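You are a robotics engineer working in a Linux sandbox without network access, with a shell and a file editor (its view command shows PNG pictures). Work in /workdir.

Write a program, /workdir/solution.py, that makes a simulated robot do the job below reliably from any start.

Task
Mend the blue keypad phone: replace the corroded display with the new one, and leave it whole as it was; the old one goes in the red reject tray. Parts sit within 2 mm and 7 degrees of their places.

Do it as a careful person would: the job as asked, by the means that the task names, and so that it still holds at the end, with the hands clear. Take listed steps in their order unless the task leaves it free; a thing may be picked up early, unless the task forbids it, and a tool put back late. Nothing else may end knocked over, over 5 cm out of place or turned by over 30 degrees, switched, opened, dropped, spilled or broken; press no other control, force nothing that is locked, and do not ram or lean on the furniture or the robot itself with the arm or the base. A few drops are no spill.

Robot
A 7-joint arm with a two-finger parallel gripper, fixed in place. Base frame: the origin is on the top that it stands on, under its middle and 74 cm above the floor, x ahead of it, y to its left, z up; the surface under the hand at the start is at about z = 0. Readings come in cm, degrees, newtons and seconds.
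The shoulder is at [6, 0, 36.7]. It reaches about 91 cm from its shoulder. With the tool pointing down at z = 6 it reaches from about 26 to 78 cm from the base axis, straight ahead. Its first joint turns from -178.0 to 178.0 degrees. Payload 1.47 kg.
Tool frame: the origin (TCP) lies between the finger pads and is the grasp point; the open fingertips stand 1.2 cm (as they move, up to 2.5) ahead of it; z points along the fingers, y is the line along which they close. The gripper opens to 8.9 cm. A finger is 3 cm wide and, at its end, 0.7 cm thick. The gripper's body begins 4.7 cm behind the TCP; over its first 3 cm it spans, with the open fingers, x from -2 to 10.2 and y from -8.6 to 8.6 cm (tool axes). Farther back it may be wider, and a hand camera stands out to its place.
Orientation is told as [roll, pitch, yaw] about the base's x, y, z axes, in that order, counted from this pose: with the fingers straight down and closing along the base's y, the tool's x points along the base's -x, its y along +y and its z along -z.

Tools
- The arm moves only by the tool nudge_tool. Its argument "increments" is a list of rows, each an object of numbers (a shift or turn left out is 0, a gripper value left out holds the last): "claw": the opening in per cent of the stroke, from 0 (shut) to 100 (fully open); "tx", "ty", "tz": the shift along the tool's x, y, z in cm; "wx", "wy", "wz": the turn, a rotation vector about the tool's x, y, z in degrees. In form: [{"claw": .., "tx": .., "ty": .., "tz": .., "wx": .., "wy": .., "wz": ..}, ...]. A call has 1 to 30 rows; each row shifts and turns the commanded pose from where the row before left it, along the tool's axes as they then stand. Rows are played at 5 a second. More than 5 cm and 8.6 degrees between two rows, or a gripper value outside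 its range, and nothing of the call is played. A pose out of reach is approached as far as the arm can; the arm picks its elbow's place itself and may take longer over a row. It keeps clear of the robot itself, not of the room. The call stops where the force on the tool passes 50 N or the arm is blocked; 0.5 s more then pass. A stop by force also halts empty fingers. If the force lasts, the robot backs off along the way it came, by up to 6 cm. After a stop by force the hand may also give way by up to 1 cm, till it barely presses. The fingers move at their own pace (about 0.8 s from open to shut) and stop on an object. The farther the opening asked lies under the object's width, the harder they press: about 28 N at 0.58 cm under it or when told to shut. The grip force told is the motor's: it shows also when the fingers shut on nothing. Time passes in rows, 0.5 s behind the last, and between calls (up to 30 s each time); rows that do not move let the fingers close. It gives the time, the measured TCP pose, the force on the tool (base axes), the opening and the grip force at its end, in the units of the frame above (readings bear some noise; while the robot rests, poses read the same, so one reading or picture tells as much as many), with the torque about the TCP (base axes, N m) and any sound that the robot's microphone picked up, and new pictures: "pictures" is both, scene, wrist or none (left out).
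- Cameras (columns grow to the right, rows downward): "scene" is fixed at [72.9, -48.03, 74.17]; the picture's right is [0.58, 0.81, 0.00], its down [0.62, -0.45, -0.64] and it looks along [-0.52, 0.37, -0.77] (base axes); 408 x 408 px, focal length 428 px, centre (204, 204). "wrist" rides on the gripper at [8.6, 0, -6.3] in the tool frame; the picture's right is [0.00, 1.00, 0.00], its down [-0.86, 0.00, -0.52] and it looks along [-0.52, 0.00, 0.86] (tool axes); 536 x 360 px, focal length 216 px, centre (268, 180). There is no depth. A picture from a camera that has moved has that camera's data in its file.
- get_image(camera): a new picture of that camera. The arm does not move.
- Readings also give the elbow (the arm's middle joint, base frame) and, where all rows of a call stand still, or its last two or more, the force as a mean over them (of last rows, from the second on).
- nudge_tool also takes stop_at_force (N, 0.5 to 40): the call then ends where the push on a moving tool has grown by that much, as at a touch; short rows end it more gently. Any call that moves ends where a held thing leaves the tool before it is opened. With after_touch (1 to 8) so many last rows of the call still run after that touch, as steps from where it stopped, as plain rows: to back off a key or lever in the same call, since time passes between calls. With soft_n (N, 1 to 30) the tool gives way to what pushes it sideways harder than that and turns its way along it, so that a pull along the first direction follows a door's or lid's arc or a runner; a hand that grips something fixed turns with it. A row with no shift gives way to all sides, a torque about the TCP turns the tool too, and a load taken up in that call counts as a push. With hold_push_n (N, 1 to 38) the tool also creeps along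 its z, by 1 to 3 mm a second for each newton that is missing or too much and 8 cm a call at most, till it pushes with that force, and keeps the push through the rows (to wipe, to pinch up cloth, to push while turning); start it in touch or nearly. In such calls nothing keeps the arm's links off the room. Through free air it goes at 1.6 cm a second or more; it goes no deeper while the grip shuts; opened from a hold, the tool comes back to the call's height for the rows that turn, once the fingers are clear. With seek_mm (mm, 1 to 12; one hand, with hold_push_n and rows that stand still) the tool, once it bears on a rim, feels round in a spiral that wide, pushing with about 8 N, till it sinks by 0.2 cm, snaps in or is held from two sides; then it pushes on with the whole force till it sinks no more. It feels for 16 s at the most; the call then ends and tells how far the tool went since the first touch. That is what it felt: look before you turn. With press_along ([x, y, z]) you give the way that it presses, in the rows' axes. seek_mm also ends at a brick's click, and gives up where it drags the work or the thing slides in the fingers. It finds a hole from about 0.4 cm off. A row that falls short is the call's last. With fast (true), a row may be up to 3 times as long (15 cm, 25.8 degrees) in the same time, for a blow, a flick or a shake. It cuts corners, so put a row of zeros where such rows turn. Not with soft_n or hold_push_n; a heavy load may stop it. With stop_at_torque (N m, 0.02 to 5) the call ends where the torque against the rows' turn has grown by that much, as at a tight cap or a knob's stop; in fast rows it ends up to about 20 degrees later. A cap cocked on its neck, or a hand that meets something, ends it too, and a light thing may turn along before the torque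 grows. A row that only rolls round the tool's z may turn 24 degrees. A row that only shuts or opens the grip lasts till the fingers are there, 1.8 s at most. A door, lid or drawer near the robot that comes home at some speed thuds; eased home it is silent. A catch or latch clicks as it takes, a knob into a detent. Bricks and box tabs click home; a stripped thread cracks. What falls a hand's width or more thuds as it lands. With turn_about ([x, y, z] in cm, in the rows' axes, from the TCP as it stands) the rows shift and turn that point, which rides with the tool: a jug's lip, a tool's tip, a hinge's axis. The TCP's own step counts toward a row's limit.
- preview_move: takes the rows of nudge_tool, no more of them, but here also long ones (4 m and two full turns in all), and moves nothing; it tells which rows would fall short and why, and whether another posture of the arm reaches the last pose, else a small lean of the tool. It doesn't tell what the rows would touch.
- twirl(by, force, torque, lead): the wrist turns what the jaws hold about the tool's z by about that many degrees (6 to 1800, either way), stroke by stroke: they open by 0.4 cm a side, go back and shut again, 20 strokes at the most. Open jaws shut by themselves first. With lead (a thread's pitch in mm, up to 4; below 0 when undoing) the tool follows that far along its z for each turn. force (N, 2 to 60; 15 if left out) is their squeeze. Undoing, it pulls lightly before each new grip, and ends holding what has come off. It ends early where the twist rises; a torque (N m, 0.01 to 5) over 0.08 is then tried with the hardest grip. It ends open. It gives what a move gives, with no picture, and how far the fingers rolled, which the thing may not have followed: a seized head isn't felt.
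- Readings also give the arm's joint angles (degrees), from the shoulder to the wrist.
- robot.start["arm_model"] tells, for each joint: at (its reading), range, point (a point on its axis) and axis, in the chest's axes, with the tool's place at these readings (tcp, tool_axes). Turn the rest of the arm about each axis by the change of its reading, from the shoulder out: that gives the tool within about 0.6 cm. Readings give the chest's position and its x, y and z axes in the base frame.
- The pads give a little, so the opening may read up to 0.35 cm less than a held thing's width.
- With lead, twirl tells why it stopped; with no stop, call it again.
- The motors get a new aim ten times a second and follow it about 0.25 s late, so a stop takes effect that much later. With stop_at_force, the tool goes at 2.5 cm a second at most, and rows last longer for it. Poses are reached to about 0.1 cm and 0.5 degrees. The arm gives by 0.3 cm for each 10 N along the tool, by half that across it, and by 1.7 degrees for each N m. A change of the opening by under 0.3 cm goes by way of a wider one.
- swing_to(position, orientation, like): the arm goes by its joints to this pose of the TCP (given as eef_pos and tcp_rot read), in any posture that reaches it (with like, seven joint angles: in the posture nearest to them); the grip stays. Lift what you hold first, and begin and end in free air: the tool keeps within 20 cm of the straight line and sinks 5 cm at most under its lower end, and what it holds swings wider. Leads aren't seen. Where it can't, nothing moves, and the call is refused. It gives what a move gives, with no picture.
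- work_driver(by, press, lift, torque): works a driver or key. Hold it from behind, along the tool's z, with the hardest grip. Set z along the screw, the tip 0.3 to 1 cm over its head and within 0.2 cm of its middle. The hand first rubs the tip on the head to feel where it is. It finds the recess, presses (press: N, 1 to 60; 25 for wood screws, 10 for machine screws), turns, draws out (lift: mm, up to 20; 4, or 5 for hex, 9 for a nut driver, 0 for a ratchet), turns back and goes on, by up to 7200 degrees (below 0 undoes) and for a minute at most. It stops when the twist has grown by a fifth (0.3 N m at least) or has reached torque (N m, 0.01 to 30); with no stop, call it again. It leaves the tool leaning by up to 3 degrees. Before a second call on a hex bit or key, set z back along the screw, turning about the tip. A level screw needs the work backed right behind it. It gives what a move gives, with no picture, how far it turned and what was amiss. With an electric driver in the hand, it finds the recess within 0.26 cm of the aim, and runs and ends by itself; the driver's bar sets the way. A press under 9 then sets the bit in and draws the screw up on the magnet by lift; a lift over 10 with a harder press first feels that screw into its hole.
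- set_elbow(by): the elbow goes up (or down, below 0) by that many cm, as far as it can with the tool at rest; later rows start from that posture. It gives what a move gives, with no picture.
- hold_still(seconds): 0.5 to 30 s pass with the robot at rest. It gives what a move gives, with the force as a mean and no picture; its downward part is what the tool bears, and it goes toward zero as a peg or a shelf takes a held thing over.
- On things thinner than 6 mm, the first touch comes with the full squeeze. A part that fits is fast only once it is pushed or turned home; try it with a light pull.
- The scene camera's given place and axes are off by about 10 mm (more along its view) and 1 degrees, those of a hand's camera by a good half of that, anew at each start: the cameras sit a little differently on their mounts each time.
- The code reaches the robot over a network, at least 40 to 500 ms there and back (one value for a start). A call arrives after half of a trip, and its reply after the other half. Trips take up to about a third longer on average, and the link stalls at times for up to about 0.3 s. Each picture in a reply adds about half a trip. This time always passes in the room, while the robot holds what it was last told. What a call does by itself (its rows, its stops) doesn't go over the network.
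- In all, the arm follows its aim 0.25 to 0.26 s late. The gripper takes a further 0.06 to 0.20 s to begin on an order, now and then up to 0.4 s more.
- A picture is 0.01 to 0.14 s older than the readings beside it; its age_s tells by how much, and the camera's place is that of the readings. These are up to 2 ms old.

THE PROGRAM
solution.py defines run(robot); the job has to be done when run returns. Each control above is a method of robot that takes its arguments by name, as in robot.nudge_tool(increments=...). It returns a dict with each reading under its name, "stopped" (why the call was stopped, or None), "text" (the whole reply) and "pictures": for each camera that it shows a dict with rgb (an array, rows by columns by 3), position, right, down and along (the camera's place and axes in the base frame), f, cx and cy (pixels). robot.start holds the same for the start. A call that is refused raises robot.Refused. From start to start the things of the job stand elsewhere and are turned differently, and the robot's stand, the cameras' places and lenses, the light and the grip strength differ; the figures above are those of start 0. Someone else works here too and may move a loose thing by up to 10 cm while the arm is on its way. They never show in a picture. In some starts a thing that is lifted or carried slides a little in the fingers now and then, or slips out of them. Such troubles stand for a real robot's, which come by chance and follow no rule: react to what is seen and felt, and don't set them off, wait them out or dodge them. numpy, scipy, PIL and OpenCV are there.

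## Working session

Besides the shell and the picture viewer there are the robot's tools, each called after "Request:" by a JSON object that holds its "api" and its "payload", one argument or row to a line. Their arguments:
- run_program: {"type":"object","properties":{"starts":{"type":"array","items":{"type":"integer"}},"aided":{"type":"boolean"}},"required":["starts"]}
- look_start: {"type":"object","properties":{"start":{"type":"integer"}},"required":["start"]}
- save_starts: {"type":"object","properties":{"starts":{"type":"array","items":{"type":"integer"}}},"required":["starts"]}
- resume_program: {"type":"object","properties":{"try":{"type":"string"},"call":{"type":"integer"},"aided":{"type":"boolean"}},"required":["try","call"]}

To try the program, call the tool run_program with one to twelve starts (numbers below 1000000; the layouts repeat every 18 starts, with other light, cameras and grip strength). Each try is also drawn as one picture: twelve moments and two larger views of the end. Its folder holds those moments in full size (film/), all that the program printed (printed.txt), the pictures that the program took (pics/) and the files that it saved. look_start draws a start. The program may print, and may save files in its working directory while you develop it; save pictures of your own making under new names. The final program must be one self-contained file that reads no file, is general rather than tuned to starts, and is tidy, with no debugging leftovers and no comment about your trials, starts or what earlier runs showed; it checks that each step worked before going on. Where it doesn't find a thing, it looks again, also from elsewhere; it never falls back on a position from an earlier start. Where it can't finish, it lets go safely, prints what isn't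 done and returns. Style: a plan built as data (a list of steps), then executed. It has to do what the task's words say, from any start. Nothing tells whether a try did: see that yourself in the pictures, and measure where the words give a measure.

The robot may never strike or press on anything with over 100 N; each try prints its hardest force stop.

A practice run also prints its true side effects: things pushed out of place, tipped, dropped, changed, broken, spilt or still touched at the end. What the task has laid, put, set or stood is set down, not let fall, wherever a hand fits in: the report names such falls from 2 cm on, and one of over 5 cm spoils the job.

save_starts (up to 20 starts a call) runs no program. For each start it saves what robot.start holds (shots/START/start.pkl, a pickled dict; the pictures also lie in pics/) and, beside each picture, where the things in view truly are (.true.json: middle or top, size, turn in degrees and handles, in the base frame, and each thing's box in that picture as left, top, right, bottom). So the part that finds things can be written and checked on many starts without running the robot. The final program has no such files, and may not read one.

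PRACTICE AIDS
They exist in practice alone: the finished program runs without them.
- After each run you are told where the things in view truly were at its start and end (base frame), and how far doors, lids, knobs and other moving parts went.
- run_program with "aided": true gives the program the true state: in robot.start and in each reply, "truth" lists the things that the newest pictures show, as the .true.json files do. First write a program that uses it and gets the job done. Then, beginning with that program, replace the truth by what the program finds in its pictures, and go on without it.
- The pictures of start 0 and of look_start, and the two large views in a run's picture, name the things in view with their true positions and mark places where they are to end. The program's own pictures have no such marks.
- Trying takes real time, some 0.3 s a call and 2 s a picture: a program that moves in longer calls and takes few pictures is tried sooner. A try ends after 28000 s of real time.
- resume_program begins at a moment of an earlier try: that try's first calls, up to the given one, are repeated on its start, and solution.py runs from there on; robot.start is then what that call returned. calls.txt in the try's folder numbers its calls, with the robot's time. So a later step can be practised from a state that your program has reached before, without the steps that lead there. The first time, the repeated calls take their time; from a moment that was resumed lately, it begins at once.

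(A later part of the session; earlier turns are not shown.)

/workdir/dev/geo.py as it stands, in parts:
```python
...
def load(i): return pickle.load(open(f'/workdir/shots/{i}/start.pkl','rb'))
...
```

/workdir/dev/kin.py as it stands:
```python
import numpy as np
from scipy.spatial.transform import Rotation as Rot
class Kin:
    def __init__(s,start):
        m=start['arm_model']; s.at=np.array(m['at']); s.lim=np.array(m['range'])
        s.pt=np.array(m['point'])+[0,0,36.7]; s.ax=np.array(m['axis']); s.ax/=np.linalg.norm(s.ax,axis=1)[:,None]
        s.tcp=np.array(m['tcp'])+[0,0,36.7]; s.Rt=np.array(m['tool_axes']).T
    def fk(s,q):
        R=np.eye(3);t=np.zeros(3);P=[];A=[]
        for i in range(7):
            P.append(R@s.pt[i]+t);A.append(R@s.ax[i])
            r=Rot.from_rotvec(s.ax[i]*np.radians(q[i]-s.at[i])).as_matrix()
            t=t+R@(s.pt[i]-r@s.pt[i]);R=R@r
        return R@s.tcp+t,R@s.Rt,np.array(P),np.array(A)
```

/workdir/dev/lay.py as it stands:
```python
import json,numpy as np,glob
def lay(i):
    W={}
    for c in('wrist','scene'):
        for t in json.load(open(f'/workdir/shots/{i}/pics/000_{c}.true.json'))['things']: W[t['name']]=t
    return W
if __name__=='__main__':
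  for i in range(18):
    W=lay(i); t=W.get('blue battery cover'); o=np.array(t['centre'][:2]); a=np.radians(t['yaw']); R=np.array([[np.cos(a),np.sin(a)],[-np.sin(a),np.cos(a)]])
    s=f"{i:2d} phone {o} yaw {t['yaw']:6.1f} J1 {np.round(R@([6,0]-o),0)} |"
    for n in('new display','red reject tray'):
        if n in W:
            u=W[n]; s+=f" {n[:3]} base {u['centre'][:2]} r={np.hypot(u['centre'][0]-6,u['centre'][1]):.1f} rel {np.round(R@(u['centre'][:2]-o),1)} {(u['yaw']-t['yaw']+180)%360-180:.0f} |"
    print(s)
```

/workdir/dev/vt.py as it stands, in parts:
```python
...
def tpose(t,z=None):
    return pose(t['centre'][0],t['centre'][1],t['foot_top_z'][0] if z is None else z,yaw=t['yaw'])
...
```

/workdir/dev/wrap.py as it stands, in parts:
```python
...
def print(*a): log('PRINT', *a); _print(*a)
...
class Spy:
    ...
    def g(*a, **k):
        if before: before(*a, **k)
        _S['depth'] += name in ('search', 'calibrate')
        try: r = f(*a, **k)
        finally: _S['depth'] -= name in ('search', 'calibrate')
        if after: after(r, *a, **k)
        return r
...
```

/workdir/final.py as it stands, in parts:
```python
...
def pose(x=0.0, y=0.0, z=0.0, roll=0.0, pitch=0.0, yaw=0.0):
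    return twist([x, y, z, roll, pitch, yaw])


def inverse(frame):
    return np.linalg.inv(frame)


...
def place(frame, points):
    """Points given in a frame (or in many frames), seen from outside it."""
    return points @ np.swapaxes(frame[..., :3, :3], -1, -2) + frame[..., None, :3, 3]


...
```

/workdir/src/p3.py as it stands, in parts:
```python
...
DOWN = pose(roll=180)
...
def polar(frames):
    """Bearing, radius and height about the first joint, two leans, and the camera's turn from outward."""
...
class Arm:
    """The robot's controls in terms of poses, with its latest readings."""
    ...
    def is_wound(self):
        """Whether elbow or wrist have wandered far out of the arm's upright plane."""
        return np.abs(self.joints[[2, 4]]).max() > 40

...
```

Request:
{"api": "save_starts", "payload": {
  "starts": [118,119,120,121,122,123,124,125,126,127,128,129,130,131,132,133,134,135,136,137]
}}

```text
shots/118: start.pkl, pics/000_scene.true.json, pics/000_wrist.true.json
shots/119: start.pkl, pics/000_scene.true.json, pics/000_wrist.true.json
shots/120: start.pkl, pics/000_scene.true.json, pics/000_wrist.true.json
shots/121: start.pkl, pics/000_scene.true.json, pics/000_wrist.true.json
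shots/122: start.pkl, pics/000_scene.true.json, pics/000_wrist.true.json
shots/123: start.pkl, pics/000_scene.true.json, pics/000_wrist.true.json
shots/124: start.pkl, pics/000_scene.true.json, pics/000_wrist.true.json
shots/125: start.pkl, pics/000_scene.true.json, pics/000_wrist.true.json
shots/126: start.pkl, pics/000_scene.true.json, pics/000_wrist.true.json
shots/127: start.pkl, pics/000_scene.true.json, pics/000_wrist.true.json
shots/128: start.pkl, pics/000_scene.true.json, pics/000_wrist.true.json
shots/129: start.pkl, pics/000_scene.true.json, pics/000_wrist.true.json
shots/130: start.pkl, pics/000_scene.true.json, pics/000_wrist.true.json
shots/131: start.pkl, pics/000_scene.true.json, pics/000_wrist.true.json
shots/132: start.pkl, pics/000_scene.true.json, pics/000_wrist.true.json
shots/133: start.pkl, pics/000_scene.true.json, pics/000_wrist.true.json
shots/134: start.pkl, pics/000_scene.true.json, pics/000_wrist.true.json
shots/135: start.pkl, pics/000_scene.true.json, pics/000_wrist.true.json
shots/136: start.pkl, pics/000_scene.true.json, pics/000_wrist.true.json
shots/137: start.pkl, pics/000_scene.true.json, pics/000_wrist.true.json
```

```bash
cd /workdir/dev && cat t19.py | head -40; cat vt.py | head -50; cat > t24.py <<'EOF'
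from t9 import *
from kin import Kin
import os
np.set_printoptions(precision=0,suppress=True,linewidth=220)
for i in sorted(map(int,os.listdir('/workdir/shots'))):
    if not os.path.exists('/workdir/shots/%d/start.pkl'%i): continue
    s=pickle.load(open('/workdir/shots/%d/start.pkl'%i,'rb'))
    W=lay(i%18); P=tpose(W['blue battery cover'],0)
    class R: start=s
    a=Arm(R); st=polar(a.pose); g=polar(P@DOWN)
    loc=lambda p: place(inverse(P),np.array([p],float))[0]
    e=np.array(s['elbow']); path=[loc((pose(6,0)@pose(yaw=d)@pose(-6,0)@np.r_[e,1])[:3]) for d in np.linspace(0,g[0]-st[0],10)]
    print(i,i%18,'J',np.array(s['joint angles']),'tool',loc(s['eef_pos']),'polar',st,'goal b %.0f'%g[0],'elbow',loc(e),'max y %.0f'%max(p[1] for p in path),'sh',loc([6,0,0])[:2], 'WOUND' if a.is_wound() else '')
EOF
python t24.py
```

```text
from t9 import *
for i in range(18):
    b,W=mkbench(i); s=pickle.load(open(f'/workdir/shots/{i}/start.pkl','rb')); T=toolpose(s)
    start,goal=polar(T),polar(b.phone.frame@DOWN)
    up = np.r_[start[0], max(start[1], 31), max(start[2], 32), start[3:]]
    across = np.r_[goal[0], max(goal[1], 31), up[2:]]
    fr=np.concatenate([T[None]]+legs([start, up, across, np.r_[across[:2], 32, 0, 0, 0]]))
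    pts=np.concatenate([corners(e) for e in HAND+fingers(8.9)])
    y=place(inverse(b.phone.frame)@fr,pts)[...,1].max(1)
    lf=boxes(*b.leaflet.solids()); g=[m for m in (-1,0,.5,1,2,3,5) if not collides(fr,HAND+fingers(8.9),lf,m).any()]
    print(i,'start',(inverse(b.phone.frame)@T)[:3,3],'r %.0f'%start[1],'hand y start %.1f max %.1f'%(y[0],y.max()),'leaflet gap',g[-1:])
import sys,glob,pickle,time; sys.path.insert(0,'/workdir/dev')
for f in ("p1","p2","p3","p4","p5"): exec(open(f'/workdir/src/{f}.py').read())
np.set_printoptions(precision=2,suppress=True,linewidth=200)
def toolpose(l):
    T=np.eye(4); T[:3,:3]=Rotation.from_euler('xyz',l['tcp_rot'],degrees=True).as_matrix()@np.diag([-1.,1,-1]); T[:3,3]=l['eef_pos']; return T
def mkview(d,cam):
    v=View(d['pic'],cam); v.tool=toolpose(d['last']); v.truth={t['name']:t for t in d.get('truth') or []}
    for b in fingers(d['last']['width']): v.hide(place(v.tool,corners(b)),2)
    return v
def lv(f,cam):
    v=mkview(pickle.load(open(f,'rb')),cam); v.name=f; return v
def draw(v,items,k=3,crop=None,mask=True):
    im=cv2.resize(np.clip(v.rgb,0,255).astype(np.uint8)[...,::-1],None,fx=k,fy=k,interpolation=cv2.INTER_CUBIC)
    if mask:
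        c,_=cv2.findContours(cv2.resize((v.open==0).astype(np.uint8),None,fx=k,fy=k),cv2.RETR_LIST,cv2.CHAIN_APPROX_SIMPLE); cv2.drawContours(im,c,-1,(255,0,255),1)
    for sh,T in items:
        i,px,n=visible_edges(sh,T,v)
        for p,nn in zip(px,n):
            t=nn[::-1]*[1,-1]*1.2
            cv2.line(im,tuple(np.round(((p-t)*k-.5)*16).astype(int)),tuple(np.round(((p+t)*k-.5)*16).astype(int)),(0,255,0),1,cv2.LINE_AA,4)
    if crop: im=im[crop[1]*k:crop[3]*k,crop[0]*k:crop[2]*k]
    return np.ascontiguousarray(im)
def grid(ims,cols,out='/workdir/a.png'):
    h=max(i.shape[0] for i in ims);w=max(i.shape[1] for i in ims)
    M=np.zeros((h*((len(ims)+cols-1)//cols),w*cols,3),np.uint8)
    for k,i in enumerate(ims): M[h*(k//cols):h*(k//cols)+i.shape[0],w*(k%cols):w*(k%cols)+i.shape[1]]=i
    cv2.imwrite(out,M)
def old_calibrate(views,T,cam,free_phone=True):
    for v in views: v.own=track(PHONE,T,[v],(.6,.6,.5,1,1,2))[0]
    M=[measure_edges(PHONE,v.own,v,1.5) for v in views]
    for it in range(3):
        def err(x):
            E=cam.error@twist(x[:6]); P=T@pose(x[6],x[7],yaw=x[8]) if free_phone else T
            return np.concatenate([edge_errors(PHONE,P,v,m,v.given@E) for v,m in zip(views,M)])
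        r=least_squares(err,np.zeros(9),loss='soft_l1',f_scale=.4); x=r.x
        cam.error=cam.error@twist(x[:6]); T=T@pose(x[6],x[7],yaw=x[8]) if free_phone else T
        M=[measure_edges(PHONE,T,v,1.5) for v in views]
    return T,np.median(np.abs(r.fun))

from lay import lay
def startviews(i):
    s=pickle.load(open(f'/workdir/shots/{i}/start.pkl','rb'))
    sc=View(s['pictures']['scene'],Camera()); wr=mkview(dict(pic=s['pictures']['wrist'],last=s),Camera())
    return s,sc,wr
def tpose(t,z=None):
    return pose(t['centre'][0],t['centre'][1],t['foot_top_z'][0] if z is None else z,yaw=t['yaw'])
def err(T,F,sym=360):
    o=offset(T,F); h=(heading(F)-heading(T)+sym/2)%sym-sym/2
    return np.r_[place(inverse(T),F[None,:3,3])[0],h,tilt(F)]
def rv(f,hide_load=False):
0 0 J [-47. -22.   5. 152.   2.  50. 136.] tool [ -5. -12.  25.] polar [ -42.   33.   25.   -0.    0. -138.] goal b -19 elbow [-33.  15.  66.] max y 15 sh [-29.  10.] 
1 1 J [-105.  -53.   70.  128.   50.   82.  124.] tool [-10. -29.  31.] polar [ -16.   41.   31.   -0.    0. -163.] goal b -65 elbow [ 33. -31.  56.] max y -29 sh [26. -9.] WOUND
2 2 J [-105.  -13.    5.  127.    1.   66.   80.] tool [-3. 19. 35.] polar [-99.  41.  35.   0.   0. -81.] goal b -79 elbow [ 21. -16.  66.] max y -16 sh [ 21. -14.] 
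3 3 J [-116.   -9.    4.  133.    1.   56.   68.] tool [ 4. 23. 29.] polar [-111.   41.   29.    0.    0.  -69.] goal b -79 elbow [ 20. -14.  66.] max y -14 sh [ 21. -14.] 
4 4 J [  57.  -27.  -24.  144.  -12.   62. -140.] tool [-10. -27.  31.] polar [ 30.  34.  31.  -0.  -0. 150.] goal b -28 elbow [22. -1. 65.] max y -1 sh [ 19. -10.] 
5 5 J [-80.  11.  -5. 107.   1.  61.  94.] tool [-19.  20.  30.] polar [-85.  52.  30.  -0.   0. -95.] goal b -79 elbow [12. -8. 64.] max y -8 sh [ 21. -14.] 
6 6 J [  46.  -17.    7.  142.    2.   56. -128.] tool [-15. -11.  29.] polar [ 54.  37.  29.  -0.   0. 126.] goal b 30 elbow [24. -6. 66.] max y -6 sh [21. -6.] 
7 7 J [-92. -13.   5. 130.   1.  64.  92.] tool [-9. 13. 33.] polar [-87.  40.  33.  -0.   0. -93.] goal b -79 elbow [ 22. -16.  66.] max y -15 sh [ 21. -14.] 
8 8 J [-84. -21.   5. 137.   2.  64. 100.] tool [-5. 11. 33.] polar [ -78.   36.   33.   -0.    0. -102.] goal b -65 elbow [ 29. -13.  66.] max y -12 sh [26. -9.] 
9 9 J [  70.    4.    6.  124.   -0.   52. -104.] tool [-14. -24.  26.] polar [ 75.  47.  26.  -0.  -0. 105.] goal b 43 elbow [20. -4. 65.] max y -0 sh [26. -1.] 
10 10 J [  58.  -32.  -26.  141.  -15.   70. -140.] tool [-5.  9. 34.] polar [ 27.  33.  34.  -0.  -0. 153.] goal b 43 elbow [37.  4. 64.] max y 7 sh [26. -1.] 
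11 11 J [-106.  -18.    6.  133.    2.   65.   78.] tool [  2. -10.  34.] polar [-100.   38.   34.    0.    0.  -80.] goal b -83 elbow [-39.  -3.  66.] max y -3 sh [-35.  -4.] 
12 12 J [-45.  -6.   6. 128.   1.  58. 140.] tool [-17. -13.  30.] polar [ -39.   43.   30.   -0.    0. -141.] goal b -65 elbow [ 23. -10.  67.] max y -9 sh [26. -9.] 
13 13 J [-109.  -13.    3.  128.    1.   65.   74.] tool [ 6. 26. 34.] polar [-105.   40.   34.    0.    0.  -75.] goal b -65 elbow [ 26. -11.  66.] max y -10 sh [26. -9.] 
14 14 J [-78.   4.  -2. 125.   0.  51. 100.] tool [-12.  13.  26.] polar [ -80.   46.   26.    0.    0. -100.] goal b -74 elbow [ 20. -10.  65.] max y -10 sh [ 26. -14.] 
15 15 J [-78. -21.   5. 143.   2.  58. 106.] tool [-6.  7. 30.] polar [ -73.   35.   30.    0.    0. -107.] goal b -65 elbow [ 30. -12.  66.] max y -12 sh [26. -9.] 
16 16 J [  94.  -38.  -64.  130.  -36.   72. -132.] tool [ 8.  3. 32.] polar [ 19.  39.  32.  -0.  -0. 161.] goal b 19 elbow [-23. -26.  61.] max y -26 sh [-29. -10.] WOUND
17 17 J [-56. -30.   6. 148.   3.  62. 127.] tool [ 4. 19. 31.] polar [ -50.   31.   31.   -0.    0. -130.] goal b -12 elbow [ 29. -14.  65.] max y -8 sh [24. -5.] 
46 10 J [-74. -54.  52. 136.  39.  85. 138.] tool [ 4. 24. 35.] polar [  -4.   33.   35.    0.    0. -176.] goal b 43 elbow [ 12. -17.  57.] max y -17 sh [26. -1.] WOUND
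100 10 J [  50.   -2.    7.  121.    0.   60. -124.] tool [-19. -10.  31.] polar [ 57.  46.  31.  -0.  -0. 123.] goal b 43 elbow [21. -2. 66.] max y -1 sh [26. -1.] 
101 11 J [-64.  -3.   1. 126.   0.  57. 117.] tool [ 4. 16. 29.] polar [ -63.   44.   29.   -0.    0. -117.] goal b -83 elbow [-32.  -2.  66.] max y -2 sh [-35.  -4.] 
102 12 J [-82.  -7.   4. 129.   1.  58. 102.] tool [-10.  14.  30.] polar [ -78.   42.   30.   -0.    0. -102.] goal b -65 elbow [24. -8. 66.] max y -8 sh [26. -9.] 
103 13 J [-74. -23.   4. 139.   2.  64. 109.] tool [-6.  5. 33.] polar [ -70.   35.   33.   -0.    0. -110.] goal b -65 elbow [ 32. -13.  66.] max y -12 sh [26. -9.] 
104 14 J [-70.   4.  -2. 120.   0.  56. 107.] tool [-17.   8.  28.] polar [ -72.   48.   28.   -0.    0. -108.] goal b -74 elbow [ 19. -11.  66.] max y -11 sh [ 26. -14.] 
105 15 J [-94. -18.   6. 134.   2.  63.  90.] tool [-2. 17. 33.] polar [-88.  38.  33.   0.   0. -92.] goal b -65 elbow [ 28. -12.  66.] max y -11 sh [26. -9.] 
106 16 J [-107.  -51.   71.  128.   48.   79.  122.] tool [  9. -24.  30.] polar [ -19.   41.   30.    0.    0. -160.] goal b 19 elbow [-18.   9.  57.] max y 12 sh [-29. -10.] WOUND
107 17 J [-58. -14.  36. 132.   9.  59. 152.] tool [-14.   9.  31.] polar [ -20.   40.   31.    0.    0. -160.] goal b -12 elbow [23. -9. 66.] max y -9 sh [24. -5.] 
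108 0 J [  89.  -35.  -68.  131.  -35.   68. -140.] tool [11. 18. 30.] polar [ 11.  40.  30.   0.  -0. 169.] goal b -19 elbow [-24.  -5.  62.] max y -5 sh [-29.  10.] WOUND
109 1 J [-106.  -52.   69.  127.   48.   81.  123.] tool [-10. -27.  31.] polar [ -18.   41.   31.   -0.    0. -162.] goal b -65 elbow [ 32. -31.  56.] max y -29 sh [26. -9.] WOUND
110 2 J [-90.  -8.   4. 141.   1.  47.  93.] tool [-9. 12. 24.] polar [-86.  39.  24.  -0.   0. -94.] goal b -79 elbow [ 20. -14.  66.] max y -14 sh [ 21. -14.] 
111 3 J [-20.   8.  -7. 122.   1.  50. 152.] tool [-25. -29.  24.] polar [ -27.   48.   24.    0.    0. -153.] goal b -79 elbow [ 12. -18.  65.] max y -9 sh [ 21. -14.] 
112 4 J [  57.  -34.  -30.  150.  -19.   61. -139.] tool [ -9. -23.  29.] polar [ 25.  31.  29.  -0.  -0. 155.] goal b -28 elbow [24.  2. 64.] max y 2 sh [ 19. -10.] 
113 5 J [-85. -23.   5. 140.   2.  63.  99.] tool [-8.  5. 32.] polar [ -79.   35.   32.   -0.    0. -101.] goal b -79 elbow [ 26. -19.  66.] max y -19 sh [ 21. -14.] 
114 6 J [  63.    2.    6.  130.   -0.   48. -110.] tool [-20. -24.  24.] polar [ 69.  44.  24.  -0.   0. 111.] goal b 30 elbow [15. -8. 66.] max y -4 sh [21. -6.] 
115 7 J [-79.   7.  -2. 112.   0.  61.  99.] tool [-20.  15.  30.] polar [-81.  50.  30.  -0.   0. -99.] goal b -79 elbow [13. -9. 65.] max y -9 sh [ 21. -14.] 
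116 8 J [-53. -14.   5. 129.   1.  65. 132.] tool [-14.  -8.  34.] polar [ -47.   40.   34.    0.    0. -133.] goal b -65 elbow [ 28. -10.  66.] max y -10 sh [26. -9.] 
118 10 J [  56.    4.    6.  112.   -0.   64. -118.] tool [-21. -15.  33.] polar [ 62.  49.  33.  -0.   0. 118.] goal b 43 elbow [19. -2. 65.] max y -0 sh [26. -1.] 
119 11 J [-107.    9.   -3.  106.    0.   65.   70.] tool [ 14. -21.  32.] polar [-109.   52.   32.    0.    0.  -71.] goal b -83 elbow [-26.  -7.  65.] max y -3 sh [-35.  -4.] 
120 12 J [-50. -11.   4. 135.   1.  56. 134.] tool [-14.  -9.  29.] polar [ -46.   40.   29.   -0.    0. -134.] goal b -65 elbow [ 26. -10.  66.] max y -10 sh [26. -9.] 
121 13 J [-100.  -12.    6.  131.    1.   60.   85.] tool [-1. 21. 32.] polar [-94.  40.  32.   0.   0. -86.] goal b -65 elbow [ 26. -10.  66.] max y -10 sh [26. -9.] 
122 14 J [-52.   7.  -3. 121.   0.  52. 124.] tool [-22.  -6.  26.] polar [ -55.   48.   26.   -0.    0. -125.] goal b -74 elbow [ 17. -13.  65.] max y -10 sh [ 26. -14.] 
123 15 J [-48.   6.  -3. 124.   0.  50. 129.] tool [-21.  -4.  25.] polar [ -51.   47.   25.    0.    0. -129.] goal b -65 elbow [18. -8. 65.] max y -7 sh [26. -9.] 
124 16 J [ -90.   46.  109.  126.  -44.   78. -142.] tool [12. -8. 32.] polar [  2.  41.  32.  -0.  -0. 178.] goal b 19 elbow [-24. -30.  58.] max y -28 sh [-29. -10.] WOUND
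125 17 J [  50.  -41.  -43.  138.  -27.   76. -158.] tool [-9. -3. 35.] polar [  -3.   33.   35.    0.   -0. -177.] goal b -12 elbow [31. 10. 61.] max y 10 sh [24. -5.] WOUND
126 0 J [ -71.   42.   87.  120.  -47.   66. -142.] tool [18. 13. 25.] polar [  4.  47.  25.  -0.  -0. 176.] goal b -19 elbow [-18.  -7.  58.] max y -7 sh [-29.  10.] WOUND
127 1 J [-69.  10.  -6. 114.   1.  55. 104.] tool [-18.  16.  27.] polar [ -75.   51.   27.   -0.    0. -105.] goal b -65 elbow [17. -4. 64.] max y -4 sh [26. -9.] 
128 2 J [-103.   -2.    1.  120.    0.   62.   78.] tool [-4. 24. 32.] polar [-102.   46.   32.    0.    0.  -78.] goal b -79 elbow [ 18. -10.  66.] max y -10 sh [ 21. -14.] 
129 3 J [-90. -11.   4. 125.   1.  66.  94.] tool [-11.  13.  35.] polar [-85.  42.  35.  -0.   0. -95.] goal b -79 elbow [ 20. -14.  66.] max y -14 sh [ 21. -14.] 
130 4 J [-77. -12.   4. 145.   1.  47. 105.] tool [ 9. 26. 24.] polar [ -74.   37.   24.    0.    0. -106.] goal b -28 elbow [ 19. -11.  66.] max y -11 sh [ 19. -10.] 
131 5 J [-71. -15.   5. 134.   2.  61. 114.] tool [-16.  -1.  32.] polar [ -65.   39.   32.   -0.    0. -115.] goal b -79 elbow [ 23. -16.  67.] max y -16 sh [ 21. -14.] 
132 6 J [  36.   -6.    1.  134.    0.   52. -143.] tool [-20.   0.  27.] polar [ 37.  41.  27.  -0.  -0. 143.] goal b 30 elbow [19. -6. 66.] max y -5 sh [21. -6.] 
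133 7 J [-102.  -10.    4.  138.    1.   53.   82.] tool [-3. 17. 27.] polar [-97.  39.  27.   0.   0. -83.] goal b -79 elbow [ 20. -14.  66.] max y -14 sh [ 21. -14.] 
134 8 J [-74. -16.   4. 146.   1.  50. 109.] tool [-7.  6. 25.] polar [ -70.   36.   25.   -0.    0. -110.] goal b -65 elbow [ 28. -11.  67.] max y -11 sh [26. -9.] 
135 9 J [  51.  -10.    7.  140.    2.   50. -124.] tool [-12.  -9.  26.] polar [ 58.  39.  26.  -0.  -0. 122.] goal b 43 elbow [26. -1. 66.] max y -1 sh [26. -1.] 
136 10 J [ 84. -17.   6. 137.   2.  60. -91.] tool [ -0. -28.  31.] polar [91. 38. 31. -0.  0. 89.] goal b 43 elbow [29.  1. 66.] max y 1 sh [26. -1.] 
137 11 J [-91.   4.  -2. 121.   0.  55.  86.] tool [12. -7. 27.] polar [-93.  47.  27.   0.   0. -87.] goal b -83 elbow [-28.  -4.  65.] max y -3 sh [-35.  -4.] 
```

```bash
cd /workdir; ls; wc -l src/*.py; cat dev/build.sh; cat src/p1*.py
```

```text
a.png
b.png
dev
final.py
m_2.png
m_scene.png
m_wrist.png
pics
runs
shots
solution.py
src
start0
  184 src/p1.py
  285 src/p2.py
  292 src/p3.py
  309 src/p4.py
  498 src/p5.py
 1568 total
#!/bin/bash
cd /workdir; cat src/p[1-5].py > final.py
if [ "$1" = final ]; then cp final.py solution.py; else cat final.py dev/wrap.py "$@" > solution.py; fi
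python -c "import ast;ast.parse(open('solution.py').read())" && wc -l final.py
"""Mend the blue keypad phone: swap its corroded display for the new one and close it again.

Lengths are in cm, angles in degrees and forces in newtons.  Poses are 4 x 4 matrices in the
robot's base frame.  The frame of a thing lies in the middle of its underside, with x along it.
"""
import contextlib
import itertools
from collections import namedtuple

import cv2
import numpy as np
from scipy.optimize import least_squares
from scipy.spatial.transform import Rotation

RANDOM = np.random.default_rng(1)


class Trouble(Exception):
    """Something that keeps a step from being done."""


class Slip(Trouble):
    """The held part has left the fingers."""


class Lost(Trouble):
    """A thing was not found, wherever it was looked for."""


# ---------------------------------------------------------------- poses

def twist(vector):
    """Pose(s) from a shift and a rotation vector."""
    vector = np.asarray(vector, float)
    result = np.zeros(vector.shape[:-1] + (4, 4))
    result[..., :3, :3] = Rotation.from_rotvec(vector[..., 3:], degrees=True).as_matrix()
    result[..., :3, 3] = vector[..., :3]
    result[..., 3, 3] = 1
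    return result


def pose(x=0.0, y=0.0, z=0.0, roll=0.0, pitch=0.0, yaw=0.0):
    return twist([x, y, z, roll, pitch, yaw])


def inverse(frame):
    return np.linalg.inv(frame)


def offset(origin, frame):
    """Shift and rotation vector that lead from origin to frame, in origin's axes."""
    step = inverse(origin) @ frame
    return np.r_[step[:3, 3], Rotation.from_matrix(step[:3, :3]).as_rotvec(degrees=True)]


def place(frame, points):
    """Points given in a frame (or in many frames), seen from outside it."""
    return points @ np.swapaxes(frame[..., :3, :3], -1, -2) + frame[..., None, :3, 3]


def raised(frame, height):
    return pose(z=height) @ frame


def heading(frame):
    return np.degrees(np.arctan2(frame[1, 0], frame[0, 0]))


def tilt(frame):
    return np.degrees(np.arccos(min(1.0, abs(frame[2, 2]))))


def levelled(frame, height=0.0):
    return pose(frame[0, 3], frame[1, 3], height, yaw=heading(frame))


def distance(first, second):
    return np.linalg.norm(first[:3, 3] - second[:3, 3])


# ---------------------------------------------------------------- what the things look like

# A block's top shows its colour.  Its outline is "sharp" (good for measuring), "faint" or None.
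Block = namedtuple("Block", "colour x y z outline corner", defaults=("sharp", 0.0))


def spaced(low, high, step):
    """Middles of equal cells, about one step long, between low and high."""
    count = max(1, int(round((high - low) / step)))
    return low + (np.arange(count) + 0.5) * (high - low) / count


def rim(block, step):
    """Points along the outline of a block, each with its outward direction."""
    (x0, x1), (y0, y1), corner = block.x, block.y, block.corner
    if 2 * corner >= x1 - x0 - 1e-6:
        angles = np.radians(np.arange(0, 360, 45))
        return [((x0 + x1) / 2 + corner * c, (y0 + y1) / 2 + corner * s, c, s)
                for c, s in zip(np.cos(angles), np.sin(angles))]
    cut = max(corner, 0.15)
    along = spaced(x0 + cut, x1 - cut, step) if x1 - x0 > 2 * cut else []
    across = spaced(y0 + cut, y1 - cut, 0.7 * step) if y1 - y0 > 2 * cut else []
    return ([(x, y, 0, side) for x in along for y, side in ((y0, -1), (y1, 1))]
            + [(x, y, side, 0) for y in across for x, side in ((x0, -1), (x1, 1))])


class Shape:
    """A thing made of blocks: coloured spots and edges to see it by, and solids to keep clear of."""

    def __init__(self, blocks, clue, step, solids=None, frame=np.eye(4)):
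        self.clue, self.frame = clue, frame
        self.solids = np.array([block[1:4] for block in solids or blocks if block.z[1] > block.z[0]])
        spots, colours, edges = [], [], []
        for index, block in enumerate(blocks):
            grain = step / 2 if block.colour == clue and np.ptp(block.x) < 2 * step else step
            for x, y in itertools.product(spaced(*block.x, grain), spaced(*block.y, grain)):
                covered = any(b.x[0] - 0.1 < x < b.x[1] + 0.1 and b.y[0] - 0.1 < y < b.y[1] + 0.1
                              for b in blocks[index + 1:])
                if block.colour and not covered:
                    spots.append((x, y, block.z[1]))
                    colours.append(block.colour)
            for x, y, out_x, out_y in rim(block, 0.7 * step) if block.outline else []:
                wall, sharp = block.z[1] - block.z[0], block.outline == "sharp"
                edges.append((x, y, block.z[1], out_x, out_y, -wall, sharp, index))
                if wall:
                    edges.append((x, y, block.z[0], out_x, out_y, wall, sharp, index))
        edges = np.array(edges)
        self.spots, self.colours = place(frame, np.array(spots)), np.array(colours)
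        self.edges = place(frame, edges[:, :3])
        self.outward = np.c_[edges[:, 3:5], np.zeros(len(edges))] @ frame[:3, :3].T
        self.along = np.cross(frame[:3, 2], self.outward)
        self.wall = edges[:, 5]
        self.sharp = edges[:, 6] > 0
        self.block = edges[:, 7]


def span(first, second):
    return min(first, second), max(first, second)


def slots(height):
    return [Block(None, (x - 0.07, x + 0.07), (-0.65, 0.65), (height, height), "faint")
            for x in (-4.7, -4.3, -3.9, -3.5, -3.1)]


CORNERS = list(itertools.product((-1, 1), repeat=2))
PLATE = Block("dark", (-9, 9), (-5, 5), (0, 0.7), corner=0.6)
SCREWS = [Block(None, span(7.82 * a, 8.4 * a), span(3.82 * b, 4.4 * b), (0.83, 0.83), corner=0.29)
          for a, b in CORNERS]
GUIDES = [Block("amber", span(x0 * a, x1 * a), span(y0 * b, y1 * b), (1.76, 1.76))
          for x0, x1, y0, y1 in ((6.21, 6.66, 1.12, 2.75), (4.53, 6.16, 2.78, 3.25)) for a, b in CORNERS]
FASCIA = Block(None, (-6.1, 6.1), (-2.7, 2.7), (0.8, 2.0), None)
KEYPAD = Block(None, (0.3, 4.9), (-2.1, 2.1), (2.0, 2.5), None)
PINS = [Block(None, (x - 0.15, x + 0.15), (y - 0.15, y + 0.15), (2.0, 2.8), None)
        for x, y in ((-0.3, 1.7), (5.3, -1.3))]
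LID = Block("blue", (-6.1, 6.1), (-2.7, 2.7), (0.07, 0.7), corner=0.8)
TAB = Block("orange", (1.39, 2.14), (-1.03, 1.03), (0.47, 0.47))

PHONE = Shape([PLATE] + SCREWS + [LID._replace(z=(3.37, 4.0))], "blue", 1.0,
              [PLATE, FASCIA, KEYPAD] + PINS + [guide._replace(z=(0.8, 1.8)) for guide in GUIDES])
COVER = Shape([LID, Block("light", (0.7, 3.2), (-0.15, 0.15), (0.8, 0.8), "faint")] + slots(0.8), "blue", 0.8)
HOUSING = Shape([Block("grey", (-6.1, 6.1), (-2.7, 2.7), (-0.1, 1.34), corner=0.8),
                 Block(None, (-0.9, -0.06), (-1.9, 1.9), (1.4, 1.9), None),
                 Block("purple", (-0.06, 4.5), (-1.9, 1.9), (1.4, 1.87))] + slots(1.4), "purple", 0.8)
BOARD = Shape([Block("red", (-5.5, 5.7), (-2.25, 2.25), (0, 0.04)),
               Block("light", (-2.2, 0.2), (-1.9, 0.7), (0.32, 0.32)),
               Block("light", (1.1, 3.7), (0.06, 1.75), (0.26, 0.26)),
               Block(None, (-4.7, -2.9), (-0.9, 0.9), (0.1, 0.6), None),
               Block("dark", (-4.2, -3.4), (-0.4, 0.4), (0.6, 0.6), None)], "red", 0.7)
OLD_DISPLAY = Shape([Block("stained", (-2.2, 2.2), (-1.9, 1.9), (-0.03, 0.41)), TAB], "orange", 0.5)
NEW_DISPLAY = Shape([Block("light", (-2.2, 2.2), (-1.9, 1.9), (-0.03, 0.41)), TAB], "orange", 0.5)
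STAND = Shape([Block("light", (-3.5, 3.5), (-3.0, 3.0), (0, 0.5)),
               Block("light", (-1.6, 1.6), (-1.2, 1.2), (0.5, 1.1))], "light", 1.0)
TRAY = Shape([Block("red", (-6, 6), (-4.5, 4.5), (0, 2.0), corner=1.0)], "red", 1.0,
             [Block(None, (-6, 6), (-4.5, 4.5), (0, 0.4))]
             + [Block(None, span(5.6 * a, 6 * a), (-4.5, 4.5), (0, 2.0)) for a in (-1, 1)]
             + [Block(None, (-6, 6), span(4.1 * a, 4.5 * a), (0, 2.0)) for a in (-1, 1)])
LEAFLET = Shape([Block("table", (-21, 21), (-3, 0), (0, 0), None),
                 Block("paper", (-21, 21), (0.1, 9.7), (0, 0), "faint"),
                 Block("dark", (-14.5, -5.3), (3.3, 6.7), (0, 0), None),
                 Block("blue", (-13.5, -6.7), (5.5, 7.7), (0, 0), None),
                 Block("dark", (4.0, 16.3), (1.4, 8.2), (0, 0)),
                 Block("blue", (5.9, 14.3), (2.9, 6.7), (0, 0))], "blue", 1.2,
                [Block(None, (-21, 21), (0, 30.5), (-8, 0))], pose(roll=61))
```

```bash
cd /workdir; cat src/p3*.py
```

```text
# ---------------------------------------------------------------- the hand, its reach and its room

STROKE = 8.9
SHOULDER = np.array([6.0, 0.0, 36.7])
DOWN = pose(roll=180)
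SINK = np.array([0, 0, -1.0])
HAND = [((-2.2, 2.2), (-4.8, 4.8), (-8, -4.7)), ((-3.2, 3.2), (-4.8, 4.8), (-14, -8)),      # palm
        ((-5.2, -2), (-1.9, 1.9), (-13.2, -7.7)), ((-1, 1), (-5.9, 5.9), (-16.2, -14)),    # fittings
        ((7, 10.6), (-1.6, 1.6), (-9.3, -5.5)), ((3, 8), (-0.7, 0.7), (-12.5, -7.7)),      # camera
        ((-4.2, 4.2), (-1.8, 1.8), (-30, -12)), ((-1.8, 1.8), (-4.2, 4.2), (-30, -12))]    # wrist
FINGER = [(1.5, 0.7, 0, 1.2), (1.5, 1.3, 1.2, 3.7), (1.2, 2.7, 3.7, 4.8), (1.2, 4.1, 4.8, 8.5)]
PLATFORM = np.array([(-13.2, 13.2), (-12.2, 21.4), (6.5, 10)])
PEDESTAL = [PLATFORM, ((-9, 9), (-9, 9), (0, 6.5)), ((0, 12), (-6, 6), (10, 45))]
Boxes = namedtuple("Boxes", "centres axes halves")


def fingertip(width):
    """How far the fingertips stand ahead of the TCP at this opening."""
    return np.interp(width, [0, 2.67, 4.01, 4.87, 5.81, 7.1, STROKE], [2.43, 2.5, 2.42, 2.33, 2.15, 1.85, 1.22])


def fingers(width):
    tip, gap = fingertip(width), width / 2
    return [((-half, half), span(side * gap, side * (gap + thickness)), (tip - back, tip - front))
            for side in (-1, 1) for half, thickness, front, back in FINGER]


def corners(extent):
    return np.array(list(itertools.product(*extent)), float)


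def boxes(frames, extents, margin=0.0):
    """The boxes that these extents make in each of the frames."""
    frames, extents = np.reshape(frames, (-1, 4, 4)), np.asarray(extents, float)
    return Boxes(place(frames, extents.mean(axis=2)).reshape(-1, 3),
                 frames[:, :3, :3].repeat(len(extents), axis=0),
                 np.tile(np.ptp(extents, axis=2) / 2 + margin, (len(frames), 1)))


def collides(frames, extents, obstacles, margin=0.0):
    """For each frame, whether a box that rides on it meets an obstacle (separating axis test)."""
    riders = boxes(frames, extents, margin)
    sizes = [np.einsum("kij,kj->ki", np.abs(group.axes), group.halves) for group in (riders, obstacles)]
    gaps = obstacles.centres - riders.centres[:, None]
    i, j = np.nonzero((np.abs(gaps) < sizes[0][:, None] + sizes[1]).all(axis=2))
    own, other = riders.axes[i].swapaxes(1, 2), obstacles.axes[j].swapaxes(1, 2)
    axes = np.concatenate([own, other, np.cross(own[:, :, None], other[:, None]).reshape(-1, 9, 3)], axis=1)
    depth = (np.abs(axes @ riders.axes[i]) @ riders.halves[i][..., None]
             + np.abs(axes @ obstacles.axes[j]) @ obstacles.halves[j][..., None]
             - np.abs(axes @ gaps[i, j][..., None]))
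    hit = np.zeros(len(riders.centres), bool)
    hit[i[(depth > -1e-9).all(axis=(1, 2))]] = True
    return hit.reshape(-1, len(extents)).any(axis=1)


def in_reach(frames):
    """Whether the arm can fold enough for each tool pose, without its elbow sticking far out behind."""
    upper_arm, forearm, hand, wrist_offset = 29.8, 35.1, 24.7, 7.6
    axis = frames[:, :3, 2]
    wrist = frames[:, :3, 3] - hand * axis - SHOULDER
    aside = wrist - axis * (wrist * axis).sum(axis=1, keepdims=True)
    wrist -= wrist_offset * aside / np.linalg.norm(aside, axis=1, keepdims=True)
    gap = np.linalg.norm(wrist, axis=1)
    bend = np.arccos(np.clip((upper_arm ** 2 + gap ** 2 - forearm ** 2) / (2 * upper_arm * gap), -1, 1))
    overhang = -upper_arm * np.cos(np.arcsin(wrist[:, 2] / gap) + bend)
    return (gap > 14.1) & (gap < 61) & (overhang < 12) & (np.abs(polar(frames)[:, 5]) < 168)


# ---------------------------------------------------------------- ways for the hand

def polar(frames):
    """Bearing, radius and height about the first joint, two leans, and the camera's turn from outward."""
    x, y = frames[..., 0, 3] - SHOULDER[0], frames[..., 1, 3] - SHOULDER[1]
    bearing = np.degrees(np.arctan2(y, x))[..., None]
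    turns = Rotation.from_matrix((twist(bearing * [0, 0, 0, 0, 0, -1]) @ frames @ DOWN)[..., :3, :3])
    return np.concatenate([bearing, np.stack([np.hypot(x, y), frames[..., 2, 3]], axis=-1),
                           turns.as_euler("XYZ", degrees=True)], axis=-1)


def from_polar(stations):
    swing = Rotation.from_rotvec(stations[..., :1] * [0, 0, 1], degrees=True)
    points = swing.apply(stations[..., [1, 0, 2]] * [1, 0, 1]) + SHOULDER * [1, 1, 0]
    turns = swing * Rotation.from_euler("XYZ", stations[..., 3:], degrees=True)
    return twist(np.concatenate([points, turns.as_rotvec(degrees=True)], axis=-1)) @ DOWN


def effort(first, second):
    """Length of the way between polar stations, with four degrees counting as a centimetre."""
    change = second - first
    arc = np.radians(change[..., 0]) * np.maximum(first[..., 1], second[..., 1])
    turn = np.linalg.norm(change[..., 3:] + change[..., :1] * [0, 0, 1], axis=-1)
    return np.maximum(np.hypot(arc, np.hypot(change[..., 1], change[..., 2])), turn / 4)


def steps(first, second):
    """Closely spaced stations that lead from the first one to the second."""
    return np.linspace(first, second, int(1.25 * effort(first, second)) + 2)[1:]


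def legs(stations):
    return [from_polar(steps(*ends)) for ends in zip(stations, stations[1:]) if effort(*ends) > 0.01]


def plain_routes(first, last, rise):
    """Routes between two stations: the direct one first, then higher and farther from the base."""
    routes = {}
    for lift, radius in itertools.product((-50, 0, rise / 2, rise), (0, 20, 23, 27, 33)):
        level = max(first[2], last[2]) + lift
        out, back = (np.r_[end[0], max(end[1], radius), max(end[2], level), end[3:]] for end in (first, last))
        for turn in ([], [np.r_[out[:3], back[3:]]], [np.r_[back[:3], out[3:]]]):
            stations = np.array([first, out, *turn, back, last])
            routes[stations.tobytes()] = stations
    return sorted(routes.values(), key=lambda route: effort(route[:-1], route[1:]).sum() + 3 * route[:, 2].max())


def winding_route(first, last, rise, is_free):
    """A route through a narrow place, or None: trees grow at random from both ends until they meet."""
    low = np.minimum(first, last) - [20, 6, 0, 12, 12, 120]
    high = np.maximum(first, last) + [20, 8, rise, 12, 12, 120]
    trees, stride = ([[first]], [[last]]), [10, 2, 1 + rise / 4, 8, 8, 30]

    def grow(tree, aim):
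        branch = tree[np.argmin(effort(np.array([branch[-1] for branch in tree]), aim))]
        stations = steps(branch[-1], aim)
        count = np.argmin([*is_free(stations), False])
        if count:
            tree.append([*branch, stations[count - 1]])
        return count > 0, count == len(stations)

    for turn in range(500):
        own, other = trees if turn % 2 else trees[::-1]
        scatter = RANDOM.normal(size=(12, 6)) * stride * RANDOM.choice((1, 1, 5))
        aims = np.clip(own[RANDOM.integers(len(own))][-1] + scatter, low, high)
        if grow(own, aims[np.argmax(is_free(aims))])[0] and grow(other, own[-1][-1])[1]:
            route, rest = [first], trees[0][-1][1:] + trees[1][-1][-2::-1]
            while rest:
                skip = max(i for i, stop in enumerate(rest) if i == 0 or is_free(steps(route[-1], stop)).all())
                route, rest = route + [rest[skip]], rest[skip + 1:]
            return route
    return None


def line(start, goal, step):
    """Evenly spaced poses on the straight line from start to goal."""
    change = offset(start, goal)
    count = int(max(np.linalg.norm(change[:3]) / step, np.linalg.norm(change[3:]) / 4)) + 1
    return start @ twist(np.outer(np.arange(1, count + 1) / count, change))


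def thinned(start, frames, step, turn):
    """As few of the frames as keep every step and turn within these limits."""
    kept = [start]
    for frame, following in zip(frames, frames[1:]):
        change = offset(kept[-1], following)
        if np.linalg.norm(change[:3]) > step or np.linalg.norm(change[3:]) > turn:
            kept.append(frame)
    return kept[1:] + [frames[-1]]


# ---------------------------------------------------------------- the robot

class Arm:
    """The robot's controls in terms of poses, with its latest readings."""

    def __init__(self, robot):
        self.robot = robot
        self.wrist, self.scene = Camera(), Camera()
        self.latches = 0
        self.read(robot.start)

    def listen(self, reply):
        """Keep count of the latches: one that takes snaps, one that lets go pops."""
        self.latches += sum(row.count("snap") - row.count("pop")
                            for row in reply["text"].splitlines() if row.startswith("heard"))
        return reply

    def read(self, reply):
        turn = Rotation.from_euler("xyz", reply["tcp_rot"], degrees=True).as_rotvec(degrees=True)
        self.pose = twist(np.r_[reply["eef_pos"], turn]) @ pose(pitch=180)
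        self.width, self.joints, self.elbow_height = reply["width"], np.array(reply["joint angles"]), reply["elbow"][2]
        self.listen(reply)

    def rows(self, frames):
        return [dict(zip(("tx", "ty", "tz", "wx", "wy", "wz"), map(float, offset(before, after))))
                for before, after in zip([self.pose, *frames], frames)]

    def play(self, rows, **options):
        """Play rows; tells whether they were stopped."""
        for first in range(0, len(rows), 30):
            reply = self.robot.nudge_tool(increments=rows[first:first + 30], **options)
            self.read(reply)
            if reply["stopped"]:
                if "left the tool" in reply["stopped"]:
                    raise Slip("the part slipped out of the fingers")
                return True
        return False

    def follow(self, frames):
        if self.play(self.rows(frames)) or distance(self.pose, frames[-1]) > 0.8:
            raise Trouble("the hand did not get where it was sent")

    def move(self, goal, step=1.0):
        self.follow(line(self.pose, goal, step))

    def drive(self, way, step):
        """Follow the legs of a route, with a short rest at each corner so that it is not cut, and the elbow high."""
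        frames = [self.pose]
        for leg in way:
            frames += thinned(frames[-1], leg, step, 7.7) + [leg[-1]]
        for first in range(1, len(frames) - 1, 7):
            self.follow(frames[first:-1][:7])
            if self.elbow_height < 52 and self.is_wound():
                self.read(self.robot.set_elbow(by=15))

    def can_drive(self, way):
        for coarseness in (1, 1.5, 2.5, 4):
            frames = [self.pose]
            for leg in way:
                frames += thinned(frames[-1], leg, 4 * coarseness, 15 * coarseness)
            if len(frames) <= 30:
                return "would fall short" not in self.listen(self.robot.preview_move(increments=self.rows(frames)))
        return False

    def feel(self, goal, direction, beyond, force=2.5):
        """Go to a pose and a little beyond, slowly at the end, until a touch; tells whether one came."""
        near, far = (pose(*(length * np.asarray(direction))) @ goal for length in (-0.5, beyond))
        if (near[:3, 3] - self.pose[:3, 3]) @ direction > 0:
            frames = [*line(self.pose, near, 0.45), *line(near, far, 0.1)]
        else:
            frames = line(self.pose, far, 0.1)
        return self.play(self.rows(frames), stop_at_force=force)

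    def reach_in(self, goal):
        """Go along the tool's axis to just the depth of a goal; tells whether a touch came first."""
        touched = self.feel(goal, goal[:3, 2], -0.1)
        for _ in range(4):
            gap = -float(offset(goal, self.pose)[2])
            if touched or not 0.03 < abs(gap) < 0.5:
                break
            touched = self.play([{"tz": gap / 2}] * 2, stop_at_force=2.5)
        return touched

    def shift(self, vector):
        """The row for a shift that is given in the base frame."""
        return dict(zip(("tx", "ty", "tz"), map(float, vector @ self.pose[:3, :3])))

    def sink(self, depth, force=2.5):
        """Go straight down in steps so small that the hand keeps its line; tells whether it touched."""
        return self.play([self.shift(0.1 * SINK)] * round(depth / 0.1), stop_at_force=force)

    def line_up(self, goal, held):
        """Dip to a goal for the held part from just above, until the part is right on it."""
        self.move(raised(goal @ inverse(held), 0.3))
        touched = self.sink(0.3)
        for _ in range(6):
            miss = goal[:3, 3] - (self.pose @ held)[:3, 3]
            if touched or np.hypot(*miss[:2]) < 0.035:
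                return
            touched = self.play([self.shift(miss * [0.6, 0.6, 1] - 0.3 * SINK)] + [self.shift(0.1 * SINK)] * 3,
                                stop_at_force=2.5)

    def is_wound(self):
        """Whether elbow or wrist have wandered far out of the arm's upright plane."""
        return np.abs(self.joints[[2, 4]]).max() > 40

    def straighten(self):
        """Swing them back into it; the tool ends where it began."""
        bearing, *_, turn = polar(self.pose)
        angles = Rotation.from_matrix((self.pose @ pose(pitch=180))[:3, :3]).as_euler("xyz", degrees=True)
        with contextlib.suppress(self.robot.Refused):
            self.read(self.robot.swing_to(position=self.pose[:3, 3].tolist(), orientation=angles.tolist(),
                                          like=[float(bearing), 0, 0, 160, 0, 20, -float(turn)]))

    def set_opening(self, width, push=0.0):
        """Open or shut the fingers, after a push of that length along them."""
        self.play([{"tz": push}] * (push > 0) + [{"claw": float(np.clip(100 * width / STROKE, 0, 100))}] * 2)

    def view(self, picture):
        """A picture of the wrist camera, with the fingers and the robot's own platform left out."""
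        view = View(picture, self.wrist)
        view.hide(corners(PLATFORM + [-0.8, 0.8]), 2)
        for extent in fingers(self.width):
            view.hide(place(self.pose, corners(extent)), 4)
        return view

    def look(self):
        return self.view(self.listen(self.robot.get_image(camera="wrist"))["pictures"]["wrist"])

    def look_from_afar(self):
        return View(self.listen(self.robot.get_image(camera="scene"))["pictures"]["scene"], self.scene)
```

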